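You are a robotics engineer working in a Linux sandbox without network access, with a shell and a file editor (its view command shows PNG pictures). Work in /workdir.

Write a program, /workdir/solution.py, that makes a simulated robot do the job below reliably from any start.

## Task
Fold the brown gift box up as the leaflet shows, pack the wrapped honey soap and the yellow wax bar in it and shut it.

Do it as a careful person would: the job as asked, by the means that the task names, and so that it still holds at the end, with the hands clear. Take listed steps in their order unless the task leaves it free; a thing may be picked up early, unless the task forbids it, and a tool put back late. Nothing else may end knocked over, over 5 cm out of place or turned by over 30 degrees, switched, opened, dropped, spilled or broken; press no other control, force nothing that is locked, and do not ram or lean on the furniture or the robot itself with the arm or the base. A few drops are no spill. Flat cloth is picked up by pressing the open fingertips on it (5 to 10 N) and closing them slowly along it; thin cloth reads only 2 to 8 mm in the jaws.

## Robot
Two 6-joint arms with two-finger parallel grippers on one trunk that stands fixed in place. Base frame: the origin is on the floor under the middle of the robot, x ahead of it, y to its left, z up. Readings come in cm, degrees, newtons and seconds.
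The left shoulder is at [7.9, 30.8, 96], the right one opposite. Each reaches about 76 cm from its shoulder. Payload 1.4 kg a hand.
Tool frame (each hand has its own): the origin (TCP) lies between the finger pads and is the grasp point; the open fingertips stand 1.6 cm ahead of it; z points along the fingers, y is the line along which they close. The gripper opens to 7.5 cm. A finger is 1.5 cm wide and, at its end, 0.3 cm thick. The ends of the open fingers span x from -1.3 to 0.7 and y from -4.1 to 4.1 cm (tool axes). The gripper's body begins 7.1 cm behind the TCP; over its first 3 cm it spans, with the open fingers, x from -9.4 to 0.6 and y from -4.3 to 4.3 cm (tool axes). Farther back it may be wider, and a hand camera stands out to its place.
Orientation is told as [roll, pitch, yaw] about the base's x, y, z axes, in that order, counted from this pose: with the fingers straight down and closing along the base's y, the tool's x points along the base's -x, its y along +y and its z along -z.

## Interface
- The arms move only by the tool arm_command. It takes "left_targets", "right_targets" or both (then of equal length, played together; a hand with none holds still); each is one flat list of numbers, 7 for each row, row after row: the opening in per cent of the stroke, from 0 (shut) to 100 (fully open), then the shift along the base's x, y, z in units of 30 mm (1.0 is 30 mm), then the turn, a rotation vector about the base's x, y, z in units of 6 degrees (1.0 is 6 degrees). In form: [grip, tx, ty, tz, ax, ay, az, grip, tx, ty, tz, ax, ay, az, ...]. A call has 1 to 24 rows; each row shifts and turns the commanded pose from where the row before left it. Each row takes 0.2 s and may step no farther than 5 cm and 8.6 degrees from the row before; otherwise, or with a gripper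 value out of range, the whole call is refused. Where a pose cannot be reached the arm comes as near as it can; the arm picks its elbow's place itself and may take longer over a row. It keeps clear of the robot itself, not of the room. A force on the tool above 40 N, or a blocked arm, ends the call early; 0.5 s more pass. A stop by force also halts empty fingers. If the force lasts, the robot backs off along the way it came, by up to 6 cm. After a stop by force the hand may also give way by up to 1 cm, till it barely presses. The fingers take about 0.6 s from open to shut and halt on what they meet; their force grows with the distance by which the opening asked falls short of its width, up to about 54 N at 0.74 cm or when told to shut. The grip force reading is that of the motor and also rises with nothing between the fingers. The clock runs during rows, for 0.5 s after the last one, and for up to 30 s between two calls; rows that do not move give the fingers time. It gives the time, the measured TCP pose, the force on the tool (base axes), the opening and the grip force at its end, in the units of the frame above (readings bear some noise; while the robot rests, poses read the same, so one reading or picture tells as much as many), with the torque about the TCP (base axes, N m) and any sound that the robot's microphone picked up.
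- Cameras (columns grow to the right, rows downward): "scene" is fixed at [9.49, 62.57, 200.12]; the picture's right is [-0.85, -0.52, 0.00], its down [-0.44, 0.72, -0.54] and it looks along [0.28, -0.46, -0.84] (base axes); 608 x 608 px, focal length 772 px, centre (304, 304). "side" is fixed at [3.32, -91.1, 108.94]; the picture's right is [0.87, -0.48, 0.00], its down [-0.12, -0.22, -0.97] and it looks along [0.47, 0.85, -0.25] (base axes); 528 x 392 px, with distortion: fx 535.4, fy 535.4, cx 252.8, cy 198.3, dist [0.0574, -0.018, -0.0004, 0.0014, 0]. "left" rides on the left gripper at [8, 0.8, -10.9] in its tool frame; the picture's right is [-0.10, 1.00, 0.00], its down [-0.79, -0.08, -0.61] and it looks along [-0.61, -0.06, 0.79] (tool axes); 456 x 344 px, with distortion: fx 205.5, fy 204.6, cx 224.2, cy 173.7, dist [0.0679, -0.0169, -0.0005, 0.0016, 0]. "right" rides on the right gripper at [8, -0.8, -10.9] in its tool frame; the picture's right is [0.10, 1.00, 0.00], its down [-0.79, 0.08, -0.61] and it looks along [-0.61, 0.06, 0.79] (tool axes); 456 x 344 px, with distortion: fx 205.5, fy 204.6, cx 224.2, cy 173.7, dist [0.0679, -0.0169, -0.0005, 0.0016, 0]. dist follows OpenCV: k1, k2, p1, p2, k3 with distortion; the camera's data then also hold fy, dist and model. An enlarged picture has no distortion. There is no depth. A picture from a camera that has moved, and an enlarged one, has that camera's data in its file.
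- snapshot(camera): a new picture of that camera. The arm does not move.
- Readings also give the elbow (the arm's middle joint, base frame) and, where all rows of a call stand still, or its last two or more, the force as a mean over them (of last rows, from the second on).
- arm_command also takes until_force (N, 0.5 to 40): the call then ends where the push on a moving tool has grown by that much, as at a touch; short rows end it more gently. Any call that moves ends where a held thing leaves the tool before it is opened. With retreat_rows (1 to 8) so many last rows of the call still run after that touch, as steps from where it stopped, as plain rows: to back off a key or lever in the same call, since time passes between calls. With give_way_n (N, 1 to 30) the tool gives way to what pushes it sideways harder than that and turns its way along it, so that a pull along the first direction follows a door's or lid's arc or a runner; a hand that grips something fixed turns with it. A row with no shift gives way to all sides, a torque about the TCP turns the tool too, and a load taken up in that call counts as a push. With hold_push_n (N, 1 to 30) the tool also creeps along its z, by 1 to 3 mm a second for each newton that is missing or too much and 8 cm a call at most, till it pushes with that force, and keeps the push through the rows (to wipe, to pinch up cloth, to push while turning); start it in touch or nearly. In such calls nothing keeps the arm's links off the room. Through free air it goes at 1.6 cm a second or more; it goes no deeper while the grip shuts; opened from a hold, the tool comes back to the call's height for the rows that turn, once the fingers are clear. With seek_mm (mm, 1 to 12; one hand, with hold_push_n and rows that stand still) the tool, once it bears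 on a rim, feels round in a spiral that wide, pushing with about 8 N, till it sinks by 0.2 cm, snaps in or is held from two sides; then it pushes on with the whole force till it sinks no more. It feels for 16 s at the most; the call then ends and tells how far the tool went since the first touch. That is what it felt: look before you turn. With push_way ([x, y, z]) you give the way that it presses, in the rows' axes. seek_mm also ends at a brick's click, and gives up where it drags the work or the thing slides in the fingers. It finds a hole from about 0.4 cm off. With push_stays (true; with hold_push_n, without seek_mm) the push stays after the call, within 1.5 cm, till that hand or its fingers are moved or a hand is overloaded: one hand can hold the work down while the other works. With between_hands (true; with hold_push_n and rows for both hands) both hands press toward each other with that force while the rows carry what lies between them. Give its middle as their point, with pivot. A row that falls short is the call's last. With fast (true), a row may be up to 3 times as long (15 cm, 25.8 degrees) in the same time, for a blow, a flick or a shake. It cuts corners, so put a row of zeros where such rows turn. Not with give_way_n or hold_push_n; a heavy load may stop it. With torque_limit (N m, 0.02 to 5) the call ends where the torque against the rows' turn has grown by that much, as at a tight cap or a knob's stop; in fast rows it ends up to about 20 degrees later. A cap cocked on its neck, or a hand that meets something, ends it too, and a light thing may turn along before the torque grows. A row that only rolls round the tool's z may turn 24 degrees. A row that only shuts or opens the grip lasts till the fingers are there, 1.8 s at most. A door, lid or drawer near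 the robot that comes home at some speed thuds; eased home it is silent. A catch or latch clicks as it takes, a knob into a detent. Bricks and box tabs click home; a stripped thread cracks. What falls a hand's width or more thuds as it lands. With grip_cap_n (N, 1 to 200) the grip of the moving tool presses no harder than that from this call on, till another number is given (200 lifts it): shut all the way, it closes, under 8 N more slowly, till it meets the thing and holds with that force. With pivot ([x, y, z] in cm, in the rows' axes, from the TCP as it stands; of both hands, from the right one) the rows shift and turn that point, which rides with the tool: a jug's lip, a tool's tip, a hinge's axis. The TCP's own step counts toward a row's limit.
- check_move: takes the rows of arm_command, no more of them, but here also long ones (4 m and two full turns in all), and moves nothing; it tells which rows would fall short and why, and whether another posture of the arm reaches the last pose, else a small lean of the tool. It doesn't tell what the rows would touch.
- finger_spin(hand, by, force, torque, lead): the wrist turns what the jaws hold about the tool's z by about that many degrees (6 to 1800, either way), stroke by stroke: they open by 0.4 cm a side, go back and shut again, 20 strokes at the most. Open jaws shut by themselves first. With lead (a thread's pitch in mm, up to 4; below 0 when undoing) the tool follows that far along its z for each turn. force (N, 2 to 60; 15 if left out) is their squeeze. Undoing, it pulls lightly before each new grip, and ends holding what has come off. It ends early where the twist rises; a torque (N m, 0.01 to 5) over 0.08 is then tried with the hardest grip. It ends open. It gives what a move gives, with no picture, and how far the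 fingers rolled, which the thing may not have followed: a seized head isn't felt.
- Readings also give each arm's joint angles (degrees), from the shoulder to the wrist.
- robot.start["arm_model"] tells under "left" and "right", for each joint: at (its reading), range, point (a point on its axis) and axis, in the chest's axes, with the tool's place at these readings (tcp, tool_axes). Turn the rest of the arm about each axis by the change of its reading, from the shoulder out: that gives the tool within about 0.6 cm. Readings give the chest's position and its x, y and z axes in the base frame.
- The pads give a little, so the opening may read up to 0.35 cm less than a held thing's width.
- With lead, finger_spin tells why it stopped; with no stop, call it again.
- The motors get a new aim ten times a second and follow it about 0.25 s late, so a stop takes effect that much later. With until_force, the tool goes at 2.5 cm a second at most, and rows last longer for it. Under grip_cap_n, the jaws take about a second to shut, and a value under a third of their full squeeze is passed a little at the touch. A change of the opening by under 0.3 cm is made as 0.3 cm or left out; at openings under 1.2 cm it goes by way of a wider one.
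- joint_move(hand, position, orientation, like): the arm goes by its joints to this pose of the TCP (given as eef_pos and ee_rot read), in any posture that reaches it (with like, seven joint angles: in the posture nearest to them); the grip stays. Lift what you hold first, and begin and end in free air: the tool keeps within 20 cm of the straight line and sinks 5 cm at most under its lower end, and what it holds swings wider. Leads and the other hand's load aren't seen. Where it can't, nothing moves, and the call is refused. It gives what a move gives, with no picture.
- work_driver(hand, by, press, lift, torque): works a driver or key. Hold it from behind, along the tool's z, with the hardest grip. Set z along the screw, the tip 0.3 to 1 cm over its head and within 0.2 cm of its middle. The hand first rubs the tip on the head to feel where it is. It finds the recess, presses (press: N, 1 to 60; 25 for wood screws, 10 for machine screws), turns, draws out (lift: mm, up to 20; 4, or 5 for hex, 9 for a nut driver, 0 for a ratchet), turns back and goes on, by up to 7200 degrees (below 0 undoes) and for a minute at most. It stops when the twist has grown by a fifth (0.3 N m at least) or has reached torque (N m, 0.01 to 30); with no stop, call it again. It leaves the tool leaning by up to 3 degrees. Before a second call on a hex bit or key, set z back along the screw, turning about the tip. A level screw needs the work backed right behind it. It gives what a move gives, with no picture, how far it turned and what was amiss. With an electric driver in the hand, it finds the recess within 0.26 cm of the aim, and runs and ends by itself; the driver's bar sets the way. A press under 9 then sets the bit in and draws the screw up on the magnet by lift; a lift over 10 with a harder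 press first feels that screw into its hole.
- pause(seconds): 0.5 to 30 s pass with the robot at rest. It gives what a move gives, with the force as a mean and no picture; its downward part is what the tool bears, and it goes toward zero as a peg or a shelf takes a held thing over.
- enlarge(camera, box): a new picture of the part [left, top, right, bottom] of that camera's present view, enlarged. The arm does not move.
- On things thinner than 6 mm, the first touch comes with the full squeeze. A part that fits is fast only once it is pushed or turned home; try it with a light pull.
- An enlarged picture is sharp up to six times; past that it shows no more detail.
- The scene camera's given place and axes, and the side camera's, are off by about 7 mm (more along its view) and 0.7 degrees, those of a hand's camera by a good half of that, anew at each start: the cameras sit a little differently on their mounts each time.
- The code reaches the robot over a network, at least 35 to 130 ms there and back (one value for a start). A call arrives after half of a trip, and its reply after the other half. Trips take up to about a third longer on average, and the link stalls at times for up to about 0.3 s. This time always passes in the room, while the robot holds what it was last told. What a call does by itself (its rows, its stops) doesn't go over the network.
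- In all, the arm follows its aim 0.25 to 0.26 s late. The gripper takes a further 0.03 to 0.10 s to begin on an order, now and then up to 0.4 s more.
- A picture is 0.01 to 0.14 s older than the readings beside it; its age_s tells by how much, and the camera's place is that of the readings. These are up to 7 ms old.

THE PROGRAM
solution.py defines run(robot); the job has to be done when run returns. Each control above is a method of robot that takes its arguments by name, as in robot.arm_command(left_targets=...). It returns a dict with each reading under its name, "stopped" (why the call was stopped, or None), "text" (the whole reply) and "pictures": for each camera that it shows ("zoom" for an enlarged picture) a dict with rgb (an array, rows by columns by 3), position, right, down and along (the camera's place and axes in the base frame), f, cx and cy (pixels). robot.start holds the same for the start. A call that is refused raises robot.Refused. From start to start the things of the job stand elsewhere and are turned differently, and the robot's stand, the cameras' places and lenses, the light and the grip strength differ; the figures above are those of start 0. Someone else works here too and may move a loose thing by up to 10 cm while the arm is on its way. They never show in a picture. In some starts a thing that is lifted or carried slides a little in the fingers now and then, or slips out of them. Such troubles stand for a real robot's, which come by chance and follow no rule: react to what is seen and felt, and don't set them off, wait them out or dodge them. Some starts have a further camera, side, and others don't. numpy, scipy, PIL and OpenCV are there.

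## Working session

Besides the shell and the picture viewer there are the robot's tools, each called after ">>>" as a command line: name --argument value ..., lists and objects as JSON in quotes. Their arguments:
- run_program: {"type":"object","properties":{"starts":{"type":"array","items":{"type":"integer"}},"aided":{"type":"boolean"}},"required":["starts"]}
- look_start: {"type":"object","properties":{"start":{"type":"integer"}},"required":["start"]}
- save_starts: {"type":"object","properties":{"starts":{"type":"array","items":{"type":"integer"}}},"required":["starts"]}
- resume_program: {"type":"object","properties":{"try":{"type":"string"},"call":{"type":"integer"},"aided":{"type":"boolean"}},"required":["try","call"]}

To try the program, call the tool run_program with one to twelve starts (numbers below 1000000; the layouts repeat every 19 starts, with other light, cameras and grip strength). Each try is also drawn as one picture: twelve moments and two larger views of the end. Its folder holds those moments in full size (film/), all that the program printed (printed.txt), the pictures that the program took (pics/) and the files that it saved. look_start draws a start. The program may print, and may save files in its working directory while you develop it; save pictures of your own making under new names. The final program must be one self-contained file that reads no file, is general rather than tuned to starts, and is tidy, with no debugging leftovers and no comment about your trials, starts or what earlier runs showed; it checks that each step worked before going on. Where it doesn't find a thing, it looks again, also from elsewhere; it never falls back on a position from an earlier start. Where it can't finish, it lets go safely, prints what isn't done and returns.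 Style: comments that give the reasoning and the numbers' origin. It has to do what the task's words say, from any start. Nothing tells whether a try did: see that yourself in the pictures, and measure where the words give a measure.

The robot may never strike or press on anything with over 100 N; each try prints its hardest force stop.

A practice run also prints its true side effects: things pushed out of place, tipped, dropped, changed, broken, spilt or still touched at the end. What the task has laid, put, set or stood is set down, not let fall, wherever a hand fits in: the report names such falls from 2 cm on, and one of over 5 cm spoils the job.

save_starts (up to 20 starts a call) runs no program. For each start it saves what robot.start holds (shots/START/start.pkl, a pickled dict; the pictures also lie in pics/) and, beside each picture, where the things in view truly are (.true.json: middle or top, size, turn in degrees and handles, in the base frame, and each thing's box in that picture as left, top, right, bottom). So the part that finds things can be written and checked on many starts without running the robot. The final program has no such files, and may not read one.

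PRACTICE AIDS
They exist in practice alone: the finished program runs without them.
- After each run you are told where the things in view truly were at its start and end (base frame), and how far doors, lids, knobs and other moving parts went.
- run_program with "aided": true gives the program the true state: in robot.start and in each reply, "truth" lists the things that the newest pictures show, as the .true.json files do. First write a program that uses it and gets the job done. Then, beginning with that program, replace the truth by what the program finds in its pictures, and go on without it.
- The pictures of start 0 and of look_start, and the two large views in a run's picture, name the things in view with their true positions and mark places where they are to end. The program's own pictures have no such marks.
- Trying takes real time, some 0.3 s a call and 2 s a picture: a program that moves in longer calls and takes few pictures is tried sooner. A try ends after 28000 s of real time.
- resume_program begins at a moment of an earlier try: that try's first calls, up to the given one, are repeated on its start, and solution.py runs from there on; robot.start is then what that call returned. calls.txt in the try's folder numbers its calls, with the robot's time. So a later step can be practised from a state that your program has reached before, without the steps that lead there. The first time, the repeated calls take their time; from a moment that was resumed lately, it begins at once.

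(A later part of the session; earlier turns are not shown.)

View /workdir/runs/092_start302/film.png

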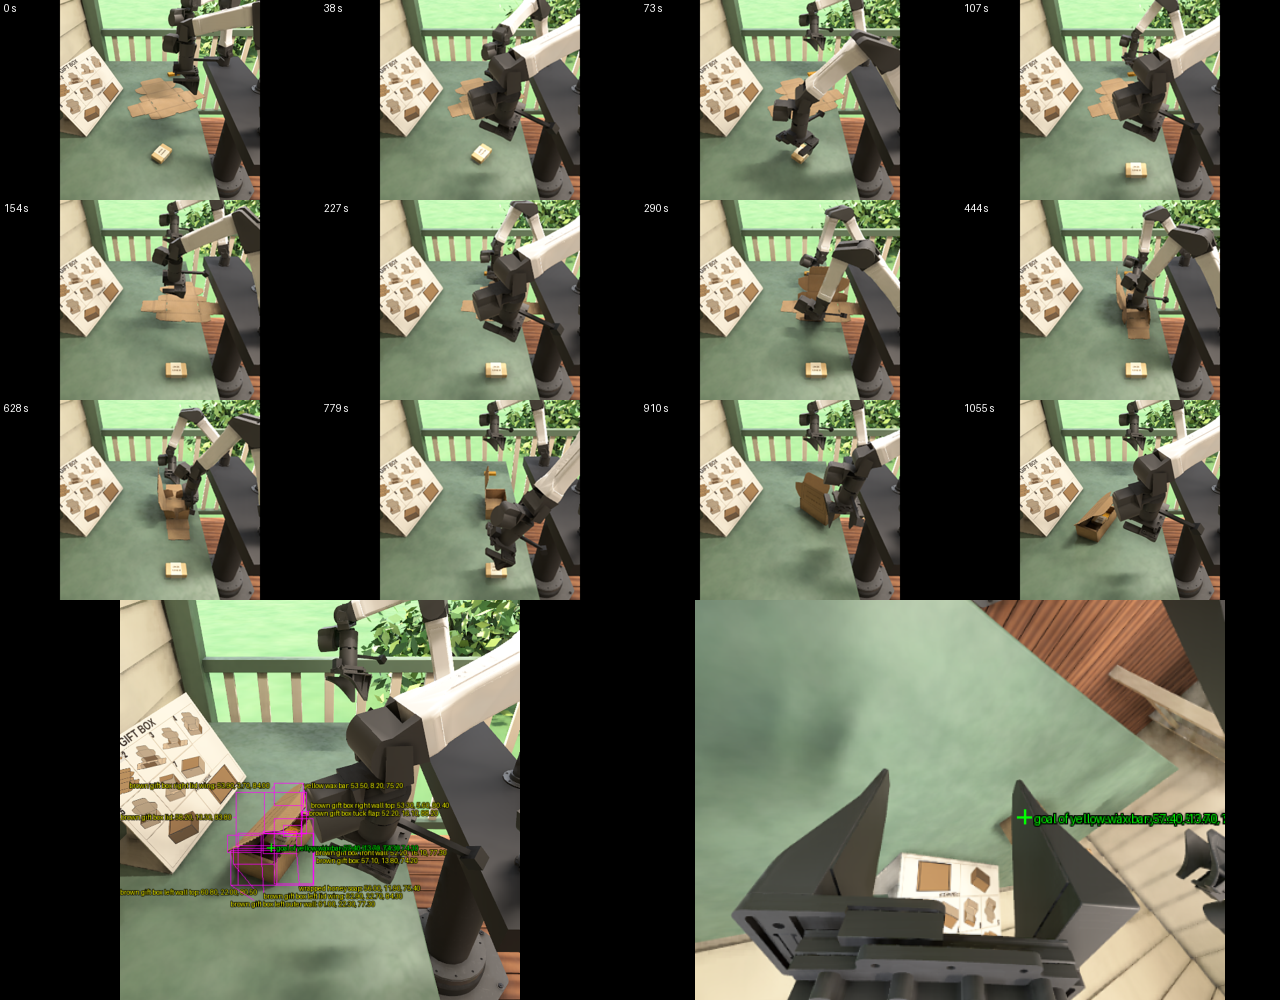

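```bash
cd /workdir; cat fin/70_pack.py fin/90_run.py fin/50_survey.py dev.py
```

```text
# ======================================================================================
# Packing. The bars lie side by side, front to back, clear of the wings and the tuck.
# ======================================================================================

def packed(job, bar):
    """The wings come down as far in as u = 7.1, the tuck as far as v = -4.7."""
    if bar not in job.laid_in:
        return False
    u, v = footprint(bar, job.laid_in[bar]).T
    return np.abs(u).max() < 6.9 and v.min() > -4.7 and v.max() < WALL + 1


def slot_for(job, bar):
    """The u at which to lay a bar: on the side where it comes from, unless that is taken.
    It leaves 2 cm between the bars, for a finger."""
    taken = [place[0, 3] for other, place in job.laid_in.items() if other is not bar]
    return -np.sign(taken[0] if taken else nearer_arm(job.hands, bar).side) * (5.35 - bar.size[1] / 2)


def note_if_inside(job, bar):
    if in_box(job, bar):
        job.laid_in[bar] = inverse(job.eyes.box) @ bar.pose


def follow_box(job):
    for bar, place in job.laid_in.items():
        bar.pose = job.eyes.box @ place


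def check_contents(job, arm):
    """See where the bars that were laid in lie now."""
    pictures = peer_into_box(job, arm)
    follow_box(job)
    for bar in list(job.laid_in):
        del job.laid_in[bar]
        if not bar.find(pictures, job.eyes.shape, within=12):
            look_for(job, bar)
        note_if_inside(job, bar)


def pack(job):
    """Lay the next bar in, or lay one again that lies badly."""
    hands, eyes = job.hands, job.eyes
    put_back(job)
    follow_box(job)
    bar = next(bar for bar in job.bars if not packed(job, bar))
    job.laid_in.pop(bar, None)
    slot, side, inside = slot_for(job, bar), nearer_arm(hands, bar).side, in_box(job, bar)
    if not inside and (np.abs(footprint(bar, inverse(eyes.box) @ bar.pose)) - (SIDE, WALL)).max(axis=1).min() < 5:
        return draw_aside(job, bar)     # there is no room for a finger between it and the box

    def way(grasp):
        """Low over the table till near the box, over its side wall, and down its middle."""
        return [eyes.box @ pose(rot(Z, 90 if grasp[1, 1] > 0 else -90), (u, v, w + bar.size[2] / 2))
                for u, v, w in ((-side * 21, -1.5, 1), (-side * 19, -1.5, 8.3), (slot, -1.5, 8.3), (slot, 0, 7.8),
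                                (slot, 0, 1.2), (slot, 0.35, 0.8), (slot, 0.35, CARD))]

    def onward(grasp):
        return [shifted(bar.pose, Z)] + way(grasp)[4 * inside:]

    held = pick_up(job, bar, PACKING_LEANS, onward, bar.size[1] + 1.4 if inside else OPEN)
    if not held:
        return set_aside(job, bar)
    arm, grasp = held
    carry(job, arm, bar, grasp, onward(grasp)[:2], 2)
    if not inside:
        eyes.glance()       # someone may have moved the box meanwhile
        carry(job, arm, bar, grasp, way(grasp)[1:4], 2)
    carry(job, arm, bar, grasp, way(grasp)[4:6], 1)
    carry(job, arm, bar, grasp, way(grasp)[6:], 0.3)
    arm.trail = []
    hands.grip(arm, bar.size[1] + 1)
    note_if_inside(job, bar)
    hands.travel(arm, *[place @ grasp for place in way(grasp)[4:0:-1]], step=1.5)
    check_contents(job, arm)
    eyes.look()


# ======================================================================================
# The job: the leaflet's steps in their order, each checked and, if need be, done again.
# ======================================================================================

# What a step is called, what does it, what tells that it is done, and what looks anew at
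# all that it may have moved.
Step = namedtuple("Step", "name do done review")


class Job:
    def __init__(self, robot):
        self.hands = Hands(robot)
        self.eyes = Eyes(self.hands)
        self.table = self.first_place = self.place = self.swept = None
        self.bars = []
        self.laid_in = {}       # the bars that are in the box, with their poses in its frame
        self.locked = []        # the arms on whose sides the wall has clicked home


def withdraw(job):
    """Get both hands out of whatever they were doing, dropping nothing."""
    hands = job.hands
    for arm in hands.arms:
        let_go(hands, arm)
        trail, arm.trail = arm.trail, []
        if trail and hands.gap(arm) > 1:     # a bar is still held: take it back and lay it down
            hands.travel(arm, *trail[::-1], step=1)
        if hands.gap(arm) > arm.aim.gap + 0.1:
            hands.grip(arm, min(hands.gap(arm) + 1.4, OPEN))
    for arm in hands.arms:
        tool = arm.aim.pose
        if norm(difference(tool, hand_pose(arm, *ASIDE))[:3]) > 3:
            # Back along the fingers, then up over the standing lid, which is 22 cm high.
            back = shifted(tool, -8 * tool[:3, 2])
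            hands.travel(arm, back, shifted(back, max(0, TABLE + 25 - back[2, 3]) * Z), step=1.5)
        park(hands, arm)


def find_box(job, folds):
    """Look for the box from the parking places and, failing that, from others."""
    hands = job.hands
    for place in (ASIDE, *SIDE_VIEWS):
        for arm in hands.arms:
            hands.travel(arm, hand_pose(arm, *place))
        if job.eyes.glance(3, folds) or job.eyes.absorb(job.eyes.pictures, 30, folds):
            return park(hands, *hands.arms)
    raise Trouble("the box was not found")


def steps(job):
    eyes, left, right = job.eyes, job.hands.left, job.hands.right

    def folding(name, do, least, *panels, **loose):
        """Done when these panels stand at least at that angle."""
        folds = {**loose, **{panel: (0, 115) for panel in panels}}
        return Step(name, do, lambda: all(eyes.angle(panel) > least for panel in panels),
                    lambda: find_box(job, {**loose_walls(job), **folds}))

    def find_bars():
        find_box(job, {})
        for bar in job.bars:
            if bar not in job.laid_in:
                look_for(job, bar)
                note_if_inside(job, bar)
        if job.laid_in:
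            check_contents(job, left)

    # The least angles lie some 15 degrees under those at which a well folded panel stays.
    yield Step("lay the blank out", partial(arrange, job), lambda: not eyes.calibrating, lambda: None)
    yield folding("fold the back wall", partial(fold_back_wall, job), 60, "back", front=(0, 0), tuck=(0, 50))
    yield folding("fold the front wall", partial(fold_front_wall, job), 66, "front")
    yield Step("turn the box", partial(turn_box, job), lambda: not out_of_place(job, 1.7),
               lambda: find_box(job, loose_walls(job)))
    for arm in (right, left):
        yield folding(f"fold the {arm.name} ears", partial(fold_ears, job, arm), 68,
                      f"{arm.name} front ear", f"{arm.name} back ear")
    for arm in (right, left):
        yield Step(f"lock the {arm.name} side", partial(fold_side, job, arm), lambda: arm in job.locked,
                   lambda: find_box(job, side_folds(job, arm)))
    yield Step("pack the soap and the wax bar", partial(pack, job),
               lambda: all(packed(job, bar) for bar in job.bars), find_bars)
    for arm in (right, left):
        yield folding(f"fold the {arm.name} wing", partial(fold_wing, job, arm), 88, f"{arm.name} wing")
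    yield folding("fold the tuck", partial(fold_tuck, job, left), 36, "tuck", lid=(-10, 40))
    yield Step("shut the lid", partial(shut_lid, job, left),
               lambda: eyes.angle("lid") > 83 and eyes.angle("tuck") > 80, lambda: find_box(job, LID_FOLDS))


def attempt(job, step, tries=7):
    """Do a step till it is seen to be done. After any mishap, withdraw and look afresh."""
    upset = False
    for left in range(tries, -1, -1):
        try:
            if upset:
                withdraw(job)
                step.review()
                upset = False
            if step.done():
                return True
            if left:
                log("STEP", step.name, tries - left)  #DEV
                step.do()
        except Exception as mishap:
            print(f"Trying to {step.name}: {mishap}.")
            dev_mishap(job, mishap)  #DEV
            upset = True
    return False


def run(robot):
    job = Job(robot)
    for step in steps(job):
        if skip_step():  #DEV
            continue  #DEV
        if not attempt(job, step):
            print(f"Not done: could not {step.name}; the steps after that were left undone.")
            log("GAVE UP", step.name)  #DEV
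            try:
                withdraw(job)
            except Trouble as trouble:
                print(f"The hands could not be withdrawn: {trouble}.")
            return
        if end_step(job):  #DEV
            return  #DEV
    print("The box is folded, packed and shut.")
# ======================================================================================
# The survey: measure the arms' errors on the flat blank and map the table.
# ======================================================================================

# Poses of the left hand, mirrored for the right: the fingertips' x, y and height, the lean
# toward its own side, the lean back toward the robot, and the fins' turn from straight ahead
# toward the middle. They differ enough in every joint to tell the errors apart.
ASIDE = (34, 36, 19, 25, 0, 25)
SURVEY = ((34, 14, 17, 10, 10, 45), (36, 5, 14, 20, 0, 0), (33, 3, 12, 5, -5, -40),
          (42, 0, 13, 12, 30, 0), (41, 10, 12, 50, 5, -10), (38, 18, 11, 64, 0, 5),
          (34, 16, 13, 35, 0, 60), (32, 10, 14, 15, 10, 95), (44, 18, 15, 25, 30, 30),
          (33, 36, 17, 0, 0, 70), (45, 32, 19, 5, 25, 0))
# From these the hand sees its own side of the table and stays clear of a box that stands up.
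SIDE_VIEWS = ((27, 34, 19, 0, -15, 0), (42, 36, 19, 0, 15, 0), (36, 24, 19, 15, 0, 10),
              (30, 28, 19, 0, 0, 90))


def leaning(arm, side=0, back=0, turn=0):
    return rot(X, -arm.side * side) @ rot(Y, -back) @ rot(Z, -arm.side * turn) @ DOWN


def hand_pose(arm, x, y, height, *lean):
    return tool_at(np.array([x, arm.side * y, TABLE + height]), leaning(arm, *lean))


def park(hands, *arms):
    """Out of the scene camera's way, with the hand's camera on the middle of the table."""
    for arm in arms:
        hands.travel(arm, To(hand_pose(arm, *ASIDE), OPEN, ZERO, TIP))
        if arm.stopped:
            log("recount", arm.name, hands.lag(arm))  #DEV
            if norm(hands.lag(arm)) > 0.3:
                arm.recount(hands.reading)
            arm.stopped = False


def survey(hands, eyes, moved):
    """Find the flat blank, calibrate on it, and return the pictures that were taken."""
    pictures = []
    park(hands, *hands.arms)
    for arm in hands.arms:
        pictures.append(eyes.shoot("scene", np.array([45, 0, TABLE]), 60))
        own = []
        for place in SURVEY:
            hands.travel(arm, hand_pose(arm, *place))
            own.append(eyes.shoot(arm.name))
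        used = 0
        for picture in pictures[-1:] + own:
            if eyes.absorb([picture], moved):
                moved, used = 0.01, used + 1
        if used < 6:
            raise Trouble("the flat blank was not found")
        eyes.measure_fingertips(arm, own)
        pictures += own
        park(hands, arm)
    pictures.append(eyes.shoot("scene"))
    eyes.absorb(pictures[-1:], moved)
    for picture in pictures:
        picture.eye = picture.locate(eyes.mean[eyes.ERRORS[picture.camera]])
    return pictures


import pickle, time, traceback, types, sys
def log(*a):
    s=' '.join(' '.join('%.1f'%k for k in x) if isinstance(x,np.ndarray) else '%.2f'%x if isinstance(x,float) else str(x) for x in a)
    with open('log.txt','a') as f: f.write(s+'\n')
DEV=types.SimpleNamespace(n=0,k=0,eyes=None,truth=np.zeros(20),bars={},t0=time.process_time())
TN={'front wall':'front','back wall':'back','lid':'lid','tuck flap':'tuck'}
for s_ in ('left ','right '): TN.update({s_+a:s_+b for a,b in (('front ear','front ear'),('back ear','back ear'),('outer wall','outer'),('wall top','top'),('inner wall','inner'),('lid wing','wing'))})
SHORT={n:(n if ' ' not in n else n[0].upper()+''.join(w[:2] for w in n.split()[1:])) for n in PANELS}
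def truth_shape(tr,shape):
    seen=set()
    for t in tr or []:
        if t['name']=='brown gift box': shape[:3]=*t['centre'][:2],t['yaw']; shape[3]=t['tilt']; seen.add('box')
        elif t['name'][15:] in TN and 'now' in t: shape[3+INDEX[TN[t['name'][15:]]]]=t['now']; seen.add(TN[t['name'][15:]])
        elif t['name'][0] in 'wy': DEV.bars[t['name']]=np.array([*t['centre'],t['yaw'],t['tilt']])
    return seen
def dev_call(h,control,r):
    DEV.n+=1
    if control in('arm_command','pause'):
        extra=[l for l in r['text'].split('\n') if not l.startswith(('t:','left_','right_','chest','left joints','right joints','stops so far','truth'))]
        if extra: log('  >>',DEV.n,' | '.join(extra)[:200])
def dev_lag(h,a):
    B=DEV.eyes.box; l=B[:3,:3].T@h.lag(a)
    if norm(l)>.7: log('  lag',DEV.n,a.name[0],apply(inverse(B),apply(a.aim.pose,a.aim.point)),'|',l)
def draw(p,shape,label=''):
    im=p.rgb.copy(); im[p.clear==0]=im[p.clear==0]//4*3+np.array([0,0,40],np.uint8); o=p.outline(panel_frames(shape)); m=np.abs(p.crossings(o,.35))<.35
    for q,f,k in zip(p.pixels(o.point),o.free,m): cv2.circle(im,(int(round(q[0])),int(round(q[1]))),1,(0,255,0) if k and f else (0,255,255) if k else (255,0,0) if f else (255,0,255),-1)
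    cv2.putText(im,label,(3,16),0,.55,(255,255,0),2); return im
def keep(name,im): cv2.imwrite('%s.jpg'%name,im[...,::-1],[cv2.IMWRITE_JPEG_QUALITY,85])
def row_of(ims): return np.hstack([cv2.resize(i,(int(i.shape[1]*347/i.shape[0]),347),interpolation=cv2.INTER_AREA) for i in ims])
def dev_fit(eyes,pictures,mean,cov,found,folds):
    DEV.eyes=eyes; DEV.k+=1; seen=set()
    for p in pictures: seen|=truth_shape(p.truth,DEV.truth)
    t=DEV.truth; s='fit%d c%d %s q%.2f/%d box %.1f %.1f %.0f'%(DEV.k,DEV.n,''.join(p.camera[0] for p in pictures),found.mean() if len(found) else 0,len(found),mean[0],mean[1],wrap(mean[2]))
    if 'box' in seen: s+=' (err %.1f %.1f %.0f%s)'%(mean[0]-t[0],mean[1]-t[1],wrap(mean[2]-t[2]),' tilt %d'%t[3] if t[3] else '')
    for n,i in INDEX.items():
        if n in folds or abs(mean[3+i]-eyes.mean[3+i])>5 or (n in seen and abs(mean[3+i]-t[3+i])>5): s+=' %s=%.0f'%(SHORT[n],mean[3+i])+('[%.0f]'%t[3+i] if n in seen else '')
    if len(pictures)==1 and not folds and 'box' in seen and len(found) and found.mean()>.8 and norm(mean[:2]-eyes.mean[:2])<.5 and np.max(eyes.sway)==0: return
    log(s); keep('fit%03d'%DEV.k,row_of([draw(p,mean[:20],'%d %s'%(DEV.k,p.camera)) for p in pictures]))
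def peek(job,name):
    ps=[job.eyes.shoot(c) for c in ('left','right','scene')]; seen=set()
    for p in ps: seen|=truth_shape(p.truth,DEV.truth)
    keep('peek%04d_%s'%(DEV.n,name),row_of([p.rgb for p in ps])); t=DEV.truth
    log('PEEK',name,DEV.n,t[:4],' '.join('%s=%.0f'%(SHORT[n],t[3+i]) for n,i in INDEX.items() if n in seen and abs(t[3+i])>2))
NOPIC=None
class _P(pickle.Pickler):
    def persistent_id(s,o):
        if isinstance(o,Picture): return 'class NOPIC'
        if type(o).__name__=='Robot' or getattr(o,'is_robot',0) is True: return 'robot'
        if isinstance(o,(type,types.FunctionType)) and globals().get(o.__name__) is o: return 'class '+o.__name__
def mark(job,name):
    with open('state_%s.pkl'%name,'wb') as f: _P(f).dump((job,DEV.n,DEV.k,DEV.truth))
    r=job.hands.reading; np.savetxt('state_%s.key'%name,[r['t'],*r['left_joint angles'],*r['right_joint angles']])
    log('MARK',name,'call',DEV.n,'t',job.hands.reading['t'],'cpu %.0f'%(time.process_time()-DEV.t0))
def restore(robot,path):
    class U(pickle.Unpickler):
        def persistent_load(s,i): return robot if i=='robot' else globals()[i[6:]]
    job,DEV.n,DEV.k,DEV.truth=U(open('/workdir/runs/'+path,'rb')).load(); DEV.eyes=job.eyes; return job
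def guarded(f):
    def run(robot):
        try: f(robot)
        except Exception: log(traceback.format_exc()[-900:])
        log('END calls',DEV.n,'cpu %.0f'%(time.process_time()-DEV.t0))
    return run
def dev_bar(bar,pictures,M,q):
    for p in pictures: truth_shape(p.truth,DEV.truth)
    t=DEV.bars.get('wrapped honey soap' if bar.name=='soap' else 'yellow wax bar'); DEV.k+=1
    s='bar%d c%d %s %s q%.2f at %.1f %.1f %.1f %.0f'%(DEV.k,DEV.n,bar.name[:4],''.join(p.camera[0] for p in pictures),q,M[0,3],M[1,3],M[2,3]-TABLE,yaw_of(M))
    if t is not None: s+=' (err %.1f %.1f %.1f %.0f%s)'%(*(M[:3,3]-t[:3]),wrap(yaw_of(M)-t[3],180),' tilt %d'%t[4] if t[4] else '')
    log(s); ims=[]
    for p in pictures:
        Q=p.pixels(apply(M,Bar.EDGES*bar.size/2)); c=Q.mean(0); r=max(np.abs(Q-c).max()*1.6,10); k=100/r
        im=cv2.warpAffine(p.rgb,np.array([[k,0,100-k*c[0]],[0,k,100-k*c[1]]]),(200,200))
        for x in (Q-c)*k+100: cv2.circle(im,(int(x[0]),int(x[1])),1,(0,0,255),-1)
        ims.append(im)
    keep('bar%03d'%DEV.k,np.hstack(ims))
MARKS='A back front B earsR ears right tray packed wingR wings tuck shut'.split()
DEV.step=-1; DEV.skip=-1; DEV.stop=None
def resumed(job,robot,plain=Job.__init__):
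    import glob
    if robot.start['t']<1: plain(job,robot); DEV.eyes=job.eyes; return
    p=np.array(robot.start['left_joint angles']+robot.start['right_joint angles'])
    for f in sorted(glob.glob('/workdir/runs/*/state_*.key'))[::-1]:
        k=np.loadtxt(f)
        if abs(k[0]-robot.start['t'])<5 and np.abs(k[1:]-p).max()<.5:
            old=restore(robot,f[14:-4]+'.pkl'); DEV.skip=MARKS.index(f.split('_')[-1][:-4])
            vars(job).update({**vars(old),'laid_in':dict(getattr(old,'laid_in',{}) or {})})
            for a in old.hands.arms: vars(a).setdefault('trail',[]); vars(a).setdefault('stopped',False)
            return
Job.__init__=resumed
def skip_step():
    DEV.step+=1; return DEV.step<=DEV.skip
def end_step(job):
    if MARKS[DEV.step]=='shut': job.hands.wait(10); peek(job,'end')
    mark(job,MARKS[DEV.step]); return MARKS[DEV.step]==DEV.stop
def dev_mishap(job,e):
    log('MISHAP',DEV.n,str(e) if isinstance(e,Trouble) else traceback.format_exc()[-700:]); peek(job,'mishap')
def dev_find(bar,pictures,shape,within):
    for p in pictures: truth_shape(p.truth,DEV.truth)
    t=DEV.bars.get('wrapped honey soap' if bar.name=='soap' else 'yellow wax bar')
    ps=[dict(camera=p.camera,n=p.n,eye=p.eye,f=p.f,cx=p.centre[0],cy=p.centre[1],cloth=DEV.eyes.cloth[p.camera],clear=cv2.imencode('.png',p.clear)[1]) for p in pictures]
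    DEV.k+=1; pickle.dump(dict(name=bar.name,pose=bar.pose,within=within,shape=shape.copy(),t=t,pics=ps,table=vars(bar.table),n=DEV.n),open('find%03d.pkl'%DEV.k,'wb'))
def adopt(robot,path):
    job=restore(robot,path); job.hands.reading=robot.start; return job
def angles_now(job,name,names):
    ps=[job.eyes.shoot(c) for c in ('left','right','scene')]
    for p in ps: truth_shape(p.truth,DEV.truth)
    keep('peek%04d_%s'%(DEV.n,name),row_of([p.rgb for p in ps])); log('PEEK',name,DEV.n,DEV.truth[:4],[round(DEV.truth[3+INDEX[n]]) for n in names],'clicks',job.hands.clicks)
```

```bash
cd /workdir; sed -n '/MARK tray/,/fit163/p' runs/092_start302/log.txt | cut -c1-220; echo; sed -n '/MARK tray/,/MARK packed/p' runs/092_start318/log.txt | cut -c1-200; echo; sed -n '1,/MARK A/p' runs/092_start314/log.txt | cut -c1-200
```

```text
MARK tray call 469 t 775.40 cpu 42
STEP pack the soap and the wax bar 0
bar125 c472 soap l q0.86 at 40.3 39.0 1.0 1 (err 0.1 0.4 0.0 1)
fit126 c483 lrs q0.92/451 box 38.2 0.2 -90 (err 0.1 0.1 1)
fit127 c498 lrs q0.96/710 box 38.2 0.3 -90 (err 0.1 0.2 1)
bar129 c500 soap slr q0.83 at 38.8 2.5 1.3 -6 (err 0.1 -0.3 0.0 -4)
fit130 c503 lrs q0.98/435 box 38.1 0.4 -90 (err -0.0 0.3 1)
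STEP pack the soap and the wax bar 1
bar132 c506 wax  r q1.00 at 40.0 -38.8 0.8 0 (err 0.2 -0.1 0.0 0)
fit133 c517 lrs q0.89/243 box 38.2 0.3 -90 (err 0.1 0.2 1)
fit134 c532 lrs q0.98/422 box 38.0 0.2 -90 (err -0.1 0.1 1)
bar136 c534 soap srl q0.76 at 47.3 -0.8 1.0 103 (err 8.6 -3.6 -0.2 -75)
bar137 c534 soap rl q0.96 at 38.9 2.7 1.3 -4 (err 0.2 -0.1 0.0 -2)
bar139 c534 wax  rl q0.71 at 38.7 -3.7 1.1 -1 (err -0.0 -0.5 0.0 -1)
bar140 c534 wax  rl q0.72 at 41.7 -1.8 1.1 75 (err 3.0 1.4 0.0 75)
bar141 c534 wax  srl q0.31 at 45.6 2.0 1.1 154 (err 6.9 5.2 0.0 -26)
bar142 c534 wax  rl q0.34 at 38.2 4.6 1.1 165 (err -0.5 7.8 0.0 -15)
bar143 c534 wax  lr q0.00 at 37.9 -16.1 0.8 55 (err -0.8 -12.9 -0.2 55)
fit144 c537 lrs q0.98/435 box 38.1 0.4 -90 (err -0.0 0.3 1)
STEP pack the soap and the wax bar 2
bar146 c549 wax  r q0.65 at 41.6 5.1 1.1 40 (err 2.1 3.4 0.0 -12)
bar147 c549 wax  r q0.00 at 30.3 -9.8 1.1 -30 (err -9.2 -11.5 0.0 -82)
  >> 559 stopped in row 4 (left hand): the arm was blocked (hand on something outside); the commanded pose is now the measured one
MISHAP 559 the move was stopped: stopped in row 4 (left hand): the arm was blocked (hand on something outside); the commanded pose is now the measured one
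PEEK mishap 562 36.2 3.5 -49.0 0.0 front=90 back=91 tuck=23 Rfrea=90 Rbaea=90 Rou=90 Rto=81 Rin=98 Lto=81
recount left 0.2 0.1 2.0
recount right -0.2 -0.3 0.0
fit148 c573 lrs q0.14/394 box 37.7 4.2 -84 (err 1.5 0.7 -35) lid=5[-0]
fit149 c573 lrs q0.92/292 box 36.2 3.7 -49 (err -0.0 0.2 0)
bar151 c576 wax  l q0.00 at 32.4 -2.0 0.8 43 (err -7.1 -3.0 -0.2 4)
bar152 c576 wax  l q0.54 at 36.0 9.1 1.1 120 (err -3.5 8.1 0.0 81)
bar153 c576 wax  l q0.00 at 40.2 -11.4 0.8 -40 (err 0.7 -12.4 -0.2 -79)
bar154 c576 wax  l q0.00 at 31.6 -2.1 0.8 105 (err -7.9 -3.1 -0.2 66)
bar155 c576 wax  l q0.00 at 36.2 -3.5 1.1 -26 (err -3.3 -4.5 0.0 -65)
bar157 c579 wax  s q0.00 at 45.7 -22.9 0.8 53 (err 6.2 -23.9 -0.2 14)
bar158 c579 wax  s q0.00 at 43.2 -33.8 0.8 62 (err 3.7 -34.8 -0.2 23)
bar159 c579 wax  s q0.00 at 43.3 10.2 0.8 73 (err 3.8 9.2 -0.2 34)
bar161 c581 wax  l q0.76 at 32.4 -1.8 0.8 129 (err -7.1 -2.8 -0.2 -90)
bar162 c581 wax  l q0.81 at 36.2 -2.1 0.8 26 (err -3.3 -3.1 -0.2 -13)
fit163 c587 lrs q0.97/399 box 36.3 3.7 -49 (err 0.1 0.2 0) tuck=22[24]

MARK tray call 459 t 770.00 cpu 39
STEP pack the soap and the wax bar 0
bar90 c462 soap l q0.88 at 40.3 39.2 1.0 1 (err -0.3 0.2 0.0 0)
fit91 c474 lrs q0.94/537 box 38.1 0.3 -90 (err -0.7 0.1 0)
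fit92 c489 lrs q0.95/722 box 38.1 0.2 -90 (err -0.7 0.0 0)
bar94 c491 soap slr q0.91 at 38.4 2.9 1.3 -2 (err -0.5 -0.1 0.0 -2)
fit95 c494 lrs q0.96/736 box 38.1 0.2 -90 (err -0.7 0.0 0)
STEP pack the soap and the wax bar 1
bar97 c497 wax  r q0.81 at 41.5 -38.8 0.8 0 (err 0.7 -0.2 0.0 0)
fit98 c509 lrs q0.92/486 box 38.0 0.2 -90 (err -0.8 0.0 0)
fit99 c524 lrs q0.96/597 box 38.0 0.3 -90 (err -0.7 0.1 0)
bar101 c526 soap rl q0.80 at 38.4 3.0 1.3 -3 (err -0.5 -0.0 0.0 -3)
bar103 c526 wax  rls q0.89 at 37.6 -3.8 1.1 -4 (err -0.6 -0.9 0.0 -5)
fit104 c529 lrs q0.97/732 box 38.0 0.2 -90 (err -0.7 0.0 -0)
STEP pack the soap and the wax bar 2
fit105 c551 lrs q0.96/591 box 38.0 0.3 -90 (err -0.7 0.1 0)
bar107 c553 soap rl q0.80 at 38.5 3.4 1.3 -4 (err -0.4 0.4 0.0 -4)
bar109 c553 wax  rls q0.88 at 38.2 -3.6 1.1 -4 (err -0.6 -0.4 0.0 -7)
fit110 c556 lrs q0.96/736 box 38.0 0.2 -90 (err -0.7 0.0 0)
MARK packed call 556 t 885.70 cpu 44

STEP lay the blank out 0
fit1 c25 s q0.04/259 box 38.4 -9.0 -34 (err -1.0 -0.8 1)
fit2 c25 l q0.94/223 box 40.7 -7.6 -31 (err 1.3 0.6 4)
fit3 c25 l q0.89/177 box 40.0 -8.0 -32 (err 0.6 0.2 3)
fit5 c25 l q0.94/151 box 39.0 -8.1 -34 (err -0.4 0.1 1)
tips left -1.3 -1.2 1.0 -1.1 3.99
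fit13 c49 s q0.05/254 box 38.8 -8.1 -35 (err -0.6 0.1 0)
fit14 c49 s q0.05/254 box 38.8 -8.1 -35 (err -0.6 0.1 0)
fit15 c49 s q0.05/254 box 38.8 -8.1 -35 (err -0.6 0.1 0)
tips right 0.2 -1.2 2.1 -0.3 3.99
fit27 c51 s q0.07/252 box 38.8 -8.0 -35 (err -0.6 0.2 0)
fit28 c51 s q0.07/252 box 38.8 -8.0 -35 (err -0.6 0.2 0)
fit29 c51 s q0.07/252 box 38.8 -8.0 -35 (err -0.6 0.2 0)
bar31 c51 soap llr q0.95 at 34.4 38.5 1.0 149 (err -0.9 0.7 0.0 0)
bar33 c51 wax  srl q0.77 at 39.2 -30.4 0.8 74 (err -0.6 -0.2 0.0 0)
bar34 c51 wax  rsr q0.60 at 39.9 -26.8 0.8 76 (err 0.1 3.4 0.0 2)
bar35 c51 wax  srl q0.22 at 33.9 -7.7 1.1 153 (err -5.9 22.5 0.3 79)
bar36 c51 wax  rrs q0.33 at 36.1 -17.7 0.8 138 (err -3.7 12.5 0.0 64)
bar37 c51 wax  srr q0.16 at 30.7 -13.7 0.8 154 (err -9.1 16.5 0.0 80)
places 33.0 0.0 5.00 38.0 0.0
bar39 c55 wax  r q1.00 at 39.2 -30.3 0.8 74 (err -0.6 -0.1 0.0 -0)
bar41 c72 wax  r q1.00 at 40.0 -39.0 0.8 0 (err -0.5 -0.3 0.0 0)
fit42 c77 lrs q0.62/699 box 38.9 -8.1 -35 (err -0.5 0.1 0)
fit43 c77 lrs q0.62/699 box 38.9 -8.1 -35 (err -0.5 0.1 0)
fit44 c77 lrs q0.62/699 box 38.9 -8.1 -35 (err -0.5 0.1 0)
stroke 44.9 8.5 33.7 14.2 38.2 -17.9 38.6 -12.6 to 35.2 -3.4 -10.13
fit45 c85 lrs q0.54/441 box 35.7 -3.0 -14 (err -0.7 0.1 -0)
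fit46 c85 lrs q0.54/440 box 35.7 -3.0 -14 (err -0.7 0.1 -0)
fit47 c85 lrs q0.54/440 box 35.7 -3.0 -14 (err -0.7 0.1 -0)
MISHAP 85 the box is not to be seen as expected
PEEK mishap 88 36.4 -3.1 -14.0 0.0 
STEP lay the blank out 1
fit48 c119 s q0.13/196 box 36.1 -2.0 -15 (err -0.3 1.1 -1)
fit49 c119 l q0.92/198 box 35.7 -3.0 -14 (err -0.7 0.1 -0)
tips left -0.6 -0.3 0.2 -0.2 0.71
fit60 c143 s q0.09/195 box 35.7 -2.9 -14 (err -0.7 0.2 0)
fit61 c143 s q0.31/194 box 36.3 -1.6 -15 (err -0.1 1.5 -1)
fit62 c143 s q0.31/194 box 36.3 -1.6 -15 (err -0.1 1.5 -1)
tips right -0.6 -0.5 1.0 -0.2 2.55
fit74 c145 s q0.08/196 box 35.7 -2.9 -14 (err -0.7 0.2 -0)
fit75 c145 s q0.44/194 box 36.3 -2.0 -15 (err -0.1 1.1 -1)
fit76 c145 s q0.44/194 box 36.3 -2.0 -15 (err -0.1 1.1 -1)
bar78 c145 soap llr q0.95 at 34.6 38.3 1.0 149 (err -0.7 0.5 0.0 0)
bar80 c145 wax  srs q0.39 at 42.8 -36.5 0.8 83 (err 2.3 2.2 0.0 83)
bar81 c145 wax  srr q0.41 at 38.0 -36.3 0.8 79 (err -2.5 2.4 0.0 79)
bar82 c145 wax  srr q0.32 at 25.3 -9.9 0.8 -18 (err -15.2 28.8 0.0 -18)
bar83 c145 wax  srr q0.32 at 25.2 -10.0 0.8 151 (err -15.3 28.7 0.0 -29)
bar84 c145 wax  slr q0.24 at 32.3 -4.3 1.1 1 (err -8.2 34.4 0.3 1)
bar86 c146 wax  l q0.65 at 40.1 -39.4 0.8 5 (err -0.4 -0.7 0.0 5)
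bar87 c146 wax  l q0.68 at 40.2 -39.8 0.8 165 (err -0.3 -1.1 0.0 -15)
bar88 c146 wax  l q0.77 at 28.5 39.7 0.8 0 (err -12.0 78.4 0.0 0)
places 33.0 0.0 5.00 38.0 0.0
bar90 c154 wax  l q0.00 at 21.0 48.3 0.8 83 (err -19.5 87.0 0.0 83)
bar91 c154 wax  l q0.00 at 40.3 47.4 0.8 8 (err -0.2 86.1 0.0 8)
bar92 c154 wax  l q0.00 at 18.5 43.6 0.8 51 (err -22.0 82.3 0.0 51)
bar93 c154 wax  l q0.00 at 40.2 31.0 0.8 -13 (err -0.3 69.7 0.0 -13)
bar94 c154 wax  l q0.00 at 19.2 32.7 0.8 83 (err -21.3 71.4 0.0 83)
bar96 c157 wax  s q0.76 at 40.7 -34.6 0.8 -2 (err 0.2 4.1 0.0 -2)
bar97 c157 wax  s q0.69 at 40.4 -34.5 0.8 -1 (err -0.1 4.2 0.0 -1)
bar99 c165 wax  r q1.00 at 40.0 -39.0 0.8 2 (err -0.5 -0.3 0.0 2)
fit100 c170 lrs q0.67/569 box 35.7 -3.0 -14 (err -0.7 0.1 -0)
fit101 c170 lrs q0.67/569 box 35.7 -3.0 -14 (err -0.7 0.1 -0)
fit102 c170 lrs q0.67/569 box 35.7 -3.0 -14 (err -0.7 0.1 -0)
stroke 45.6 20.3 34.8 25.3 28.7 -10.0 28.8 -8.9 to 33.0 0.0 5.00
fit103 c178 lrs q0.55/414 box 33.7 0.1 2 (err -0.7 0.1 -0)
fit104 c178 lrs q0.56/414 box 33.7 0.1 2 (err -0.7 0.1 -0)
fit105 c178 lrs q0.56/414 box 33.7 0.1 2 (err -0.7 0.1 -0)
MISHAP 178 the box is not to be seen as expected
PEEK mishap 181 34.4 0.0 2.0 0.0 
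STEP lay the blank out 2
fit106 c212 s q0.46/181 box 34.5 1.7 1 (err 0.1 1.7 -1)
fit107 c212 l q0.89/161 box 33.7 0.1 2 (err -0.7 0.1 0)
tips left -0.3 -0.1 0.4 -0.1 0.40
fit118 c236 s q0.02/182 box 33.7 0.1 2 (err -0.7 0.1 -0)
fit119 c236 s q0.45/181 box 34.6 1.7 1 (err 0.2 1.7 -1)
fit120 c236 s q0.45/181 box 34.6 1.7 1 (err 0.2 1.7 -1)
fit130 c236 r q0.63/46 box 33.7 0.1 2 (err -0.7 0.1 -0)
tips right -0.6 -0.4 1.0 -0.2 2.56
fit132 c238 s q0.03/182 box 33.7 0.1 2 (err -0.7 0.1 -0)
fit133 c238 s q0.46/181 box 34.5 1.6 1 (err 0.1 1.6 -1)
fit134 c238 s q0.46/181 box 34.5 1.6 1 (err 0.1 1.6 -1)
bar136 c238 soap llr q0.93 at 34.7 38.3 1.0 149 (err -0.6 0.5 0.0 0)
bar138 c238 wax  srs q0.46 at 41.9 -36.9 0.8 68 (err 1.4 1.8 0.0 68)
bar139 c238 wax  srr q0.41 at 38.3 -36.7 0.8 75 (err -2.2 2.0 0.0 75)
bar140 c238 wax  srs q0.51 at 40.7 -34.5 0.8 -3 (err 0.2 4.2 0.0 -3)
bar141 c238 wax  lrr q0.64 at 27.4 21.3 0.8 75 (err -13.1 60.0 0.0 75)
bar142 c238 wax  lrr q0.63 at 27.3 20.5 0.8 89 (err -13.2 59.2 0.0 89)
bar144 c239 wax  l q0.72 at 40.0 -39.5 0.8 7 (err -0.5 -0.8 0.0 7)
bar145 c239 wax  l q0.69 at 40.3 -39.5 0.8 165 (err -0.2 -0.8 0.0 -15)
bar146 c239 wax  l q0.69 at 40.3 -40.6 0.8 146 (err -0.2 -1.9 0.0 -34)
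places 33.0 0.0 5.00 38.0 0.0
fit147 c244 lrs q0.65/543 box 33.6 0.2 2 (err -0.8 0.2 -0)
fit148 c244 lrs q0.65/543 box 33.6 0.2 2 (err -0.8 0.2 -0)
fit149 c244 lrs q0.65/543 box 33.6 0.2 2 (err -0.8 0.2 -0)
fit150 c269 s q0.05/162 box 33.8 0.2 2 (err -0.6 0.2 0)
fit152 c269 l q0.89/146 box 33.8 -0.2 1 (err -0.6 -0.2 -1)
tips left -0.2 -0.1 0.1 -0.1 0.14
tips right -0.7 -0.4 0.5 -0.2 1.60
MARK A call 295 t 335.90 cpu 35
```

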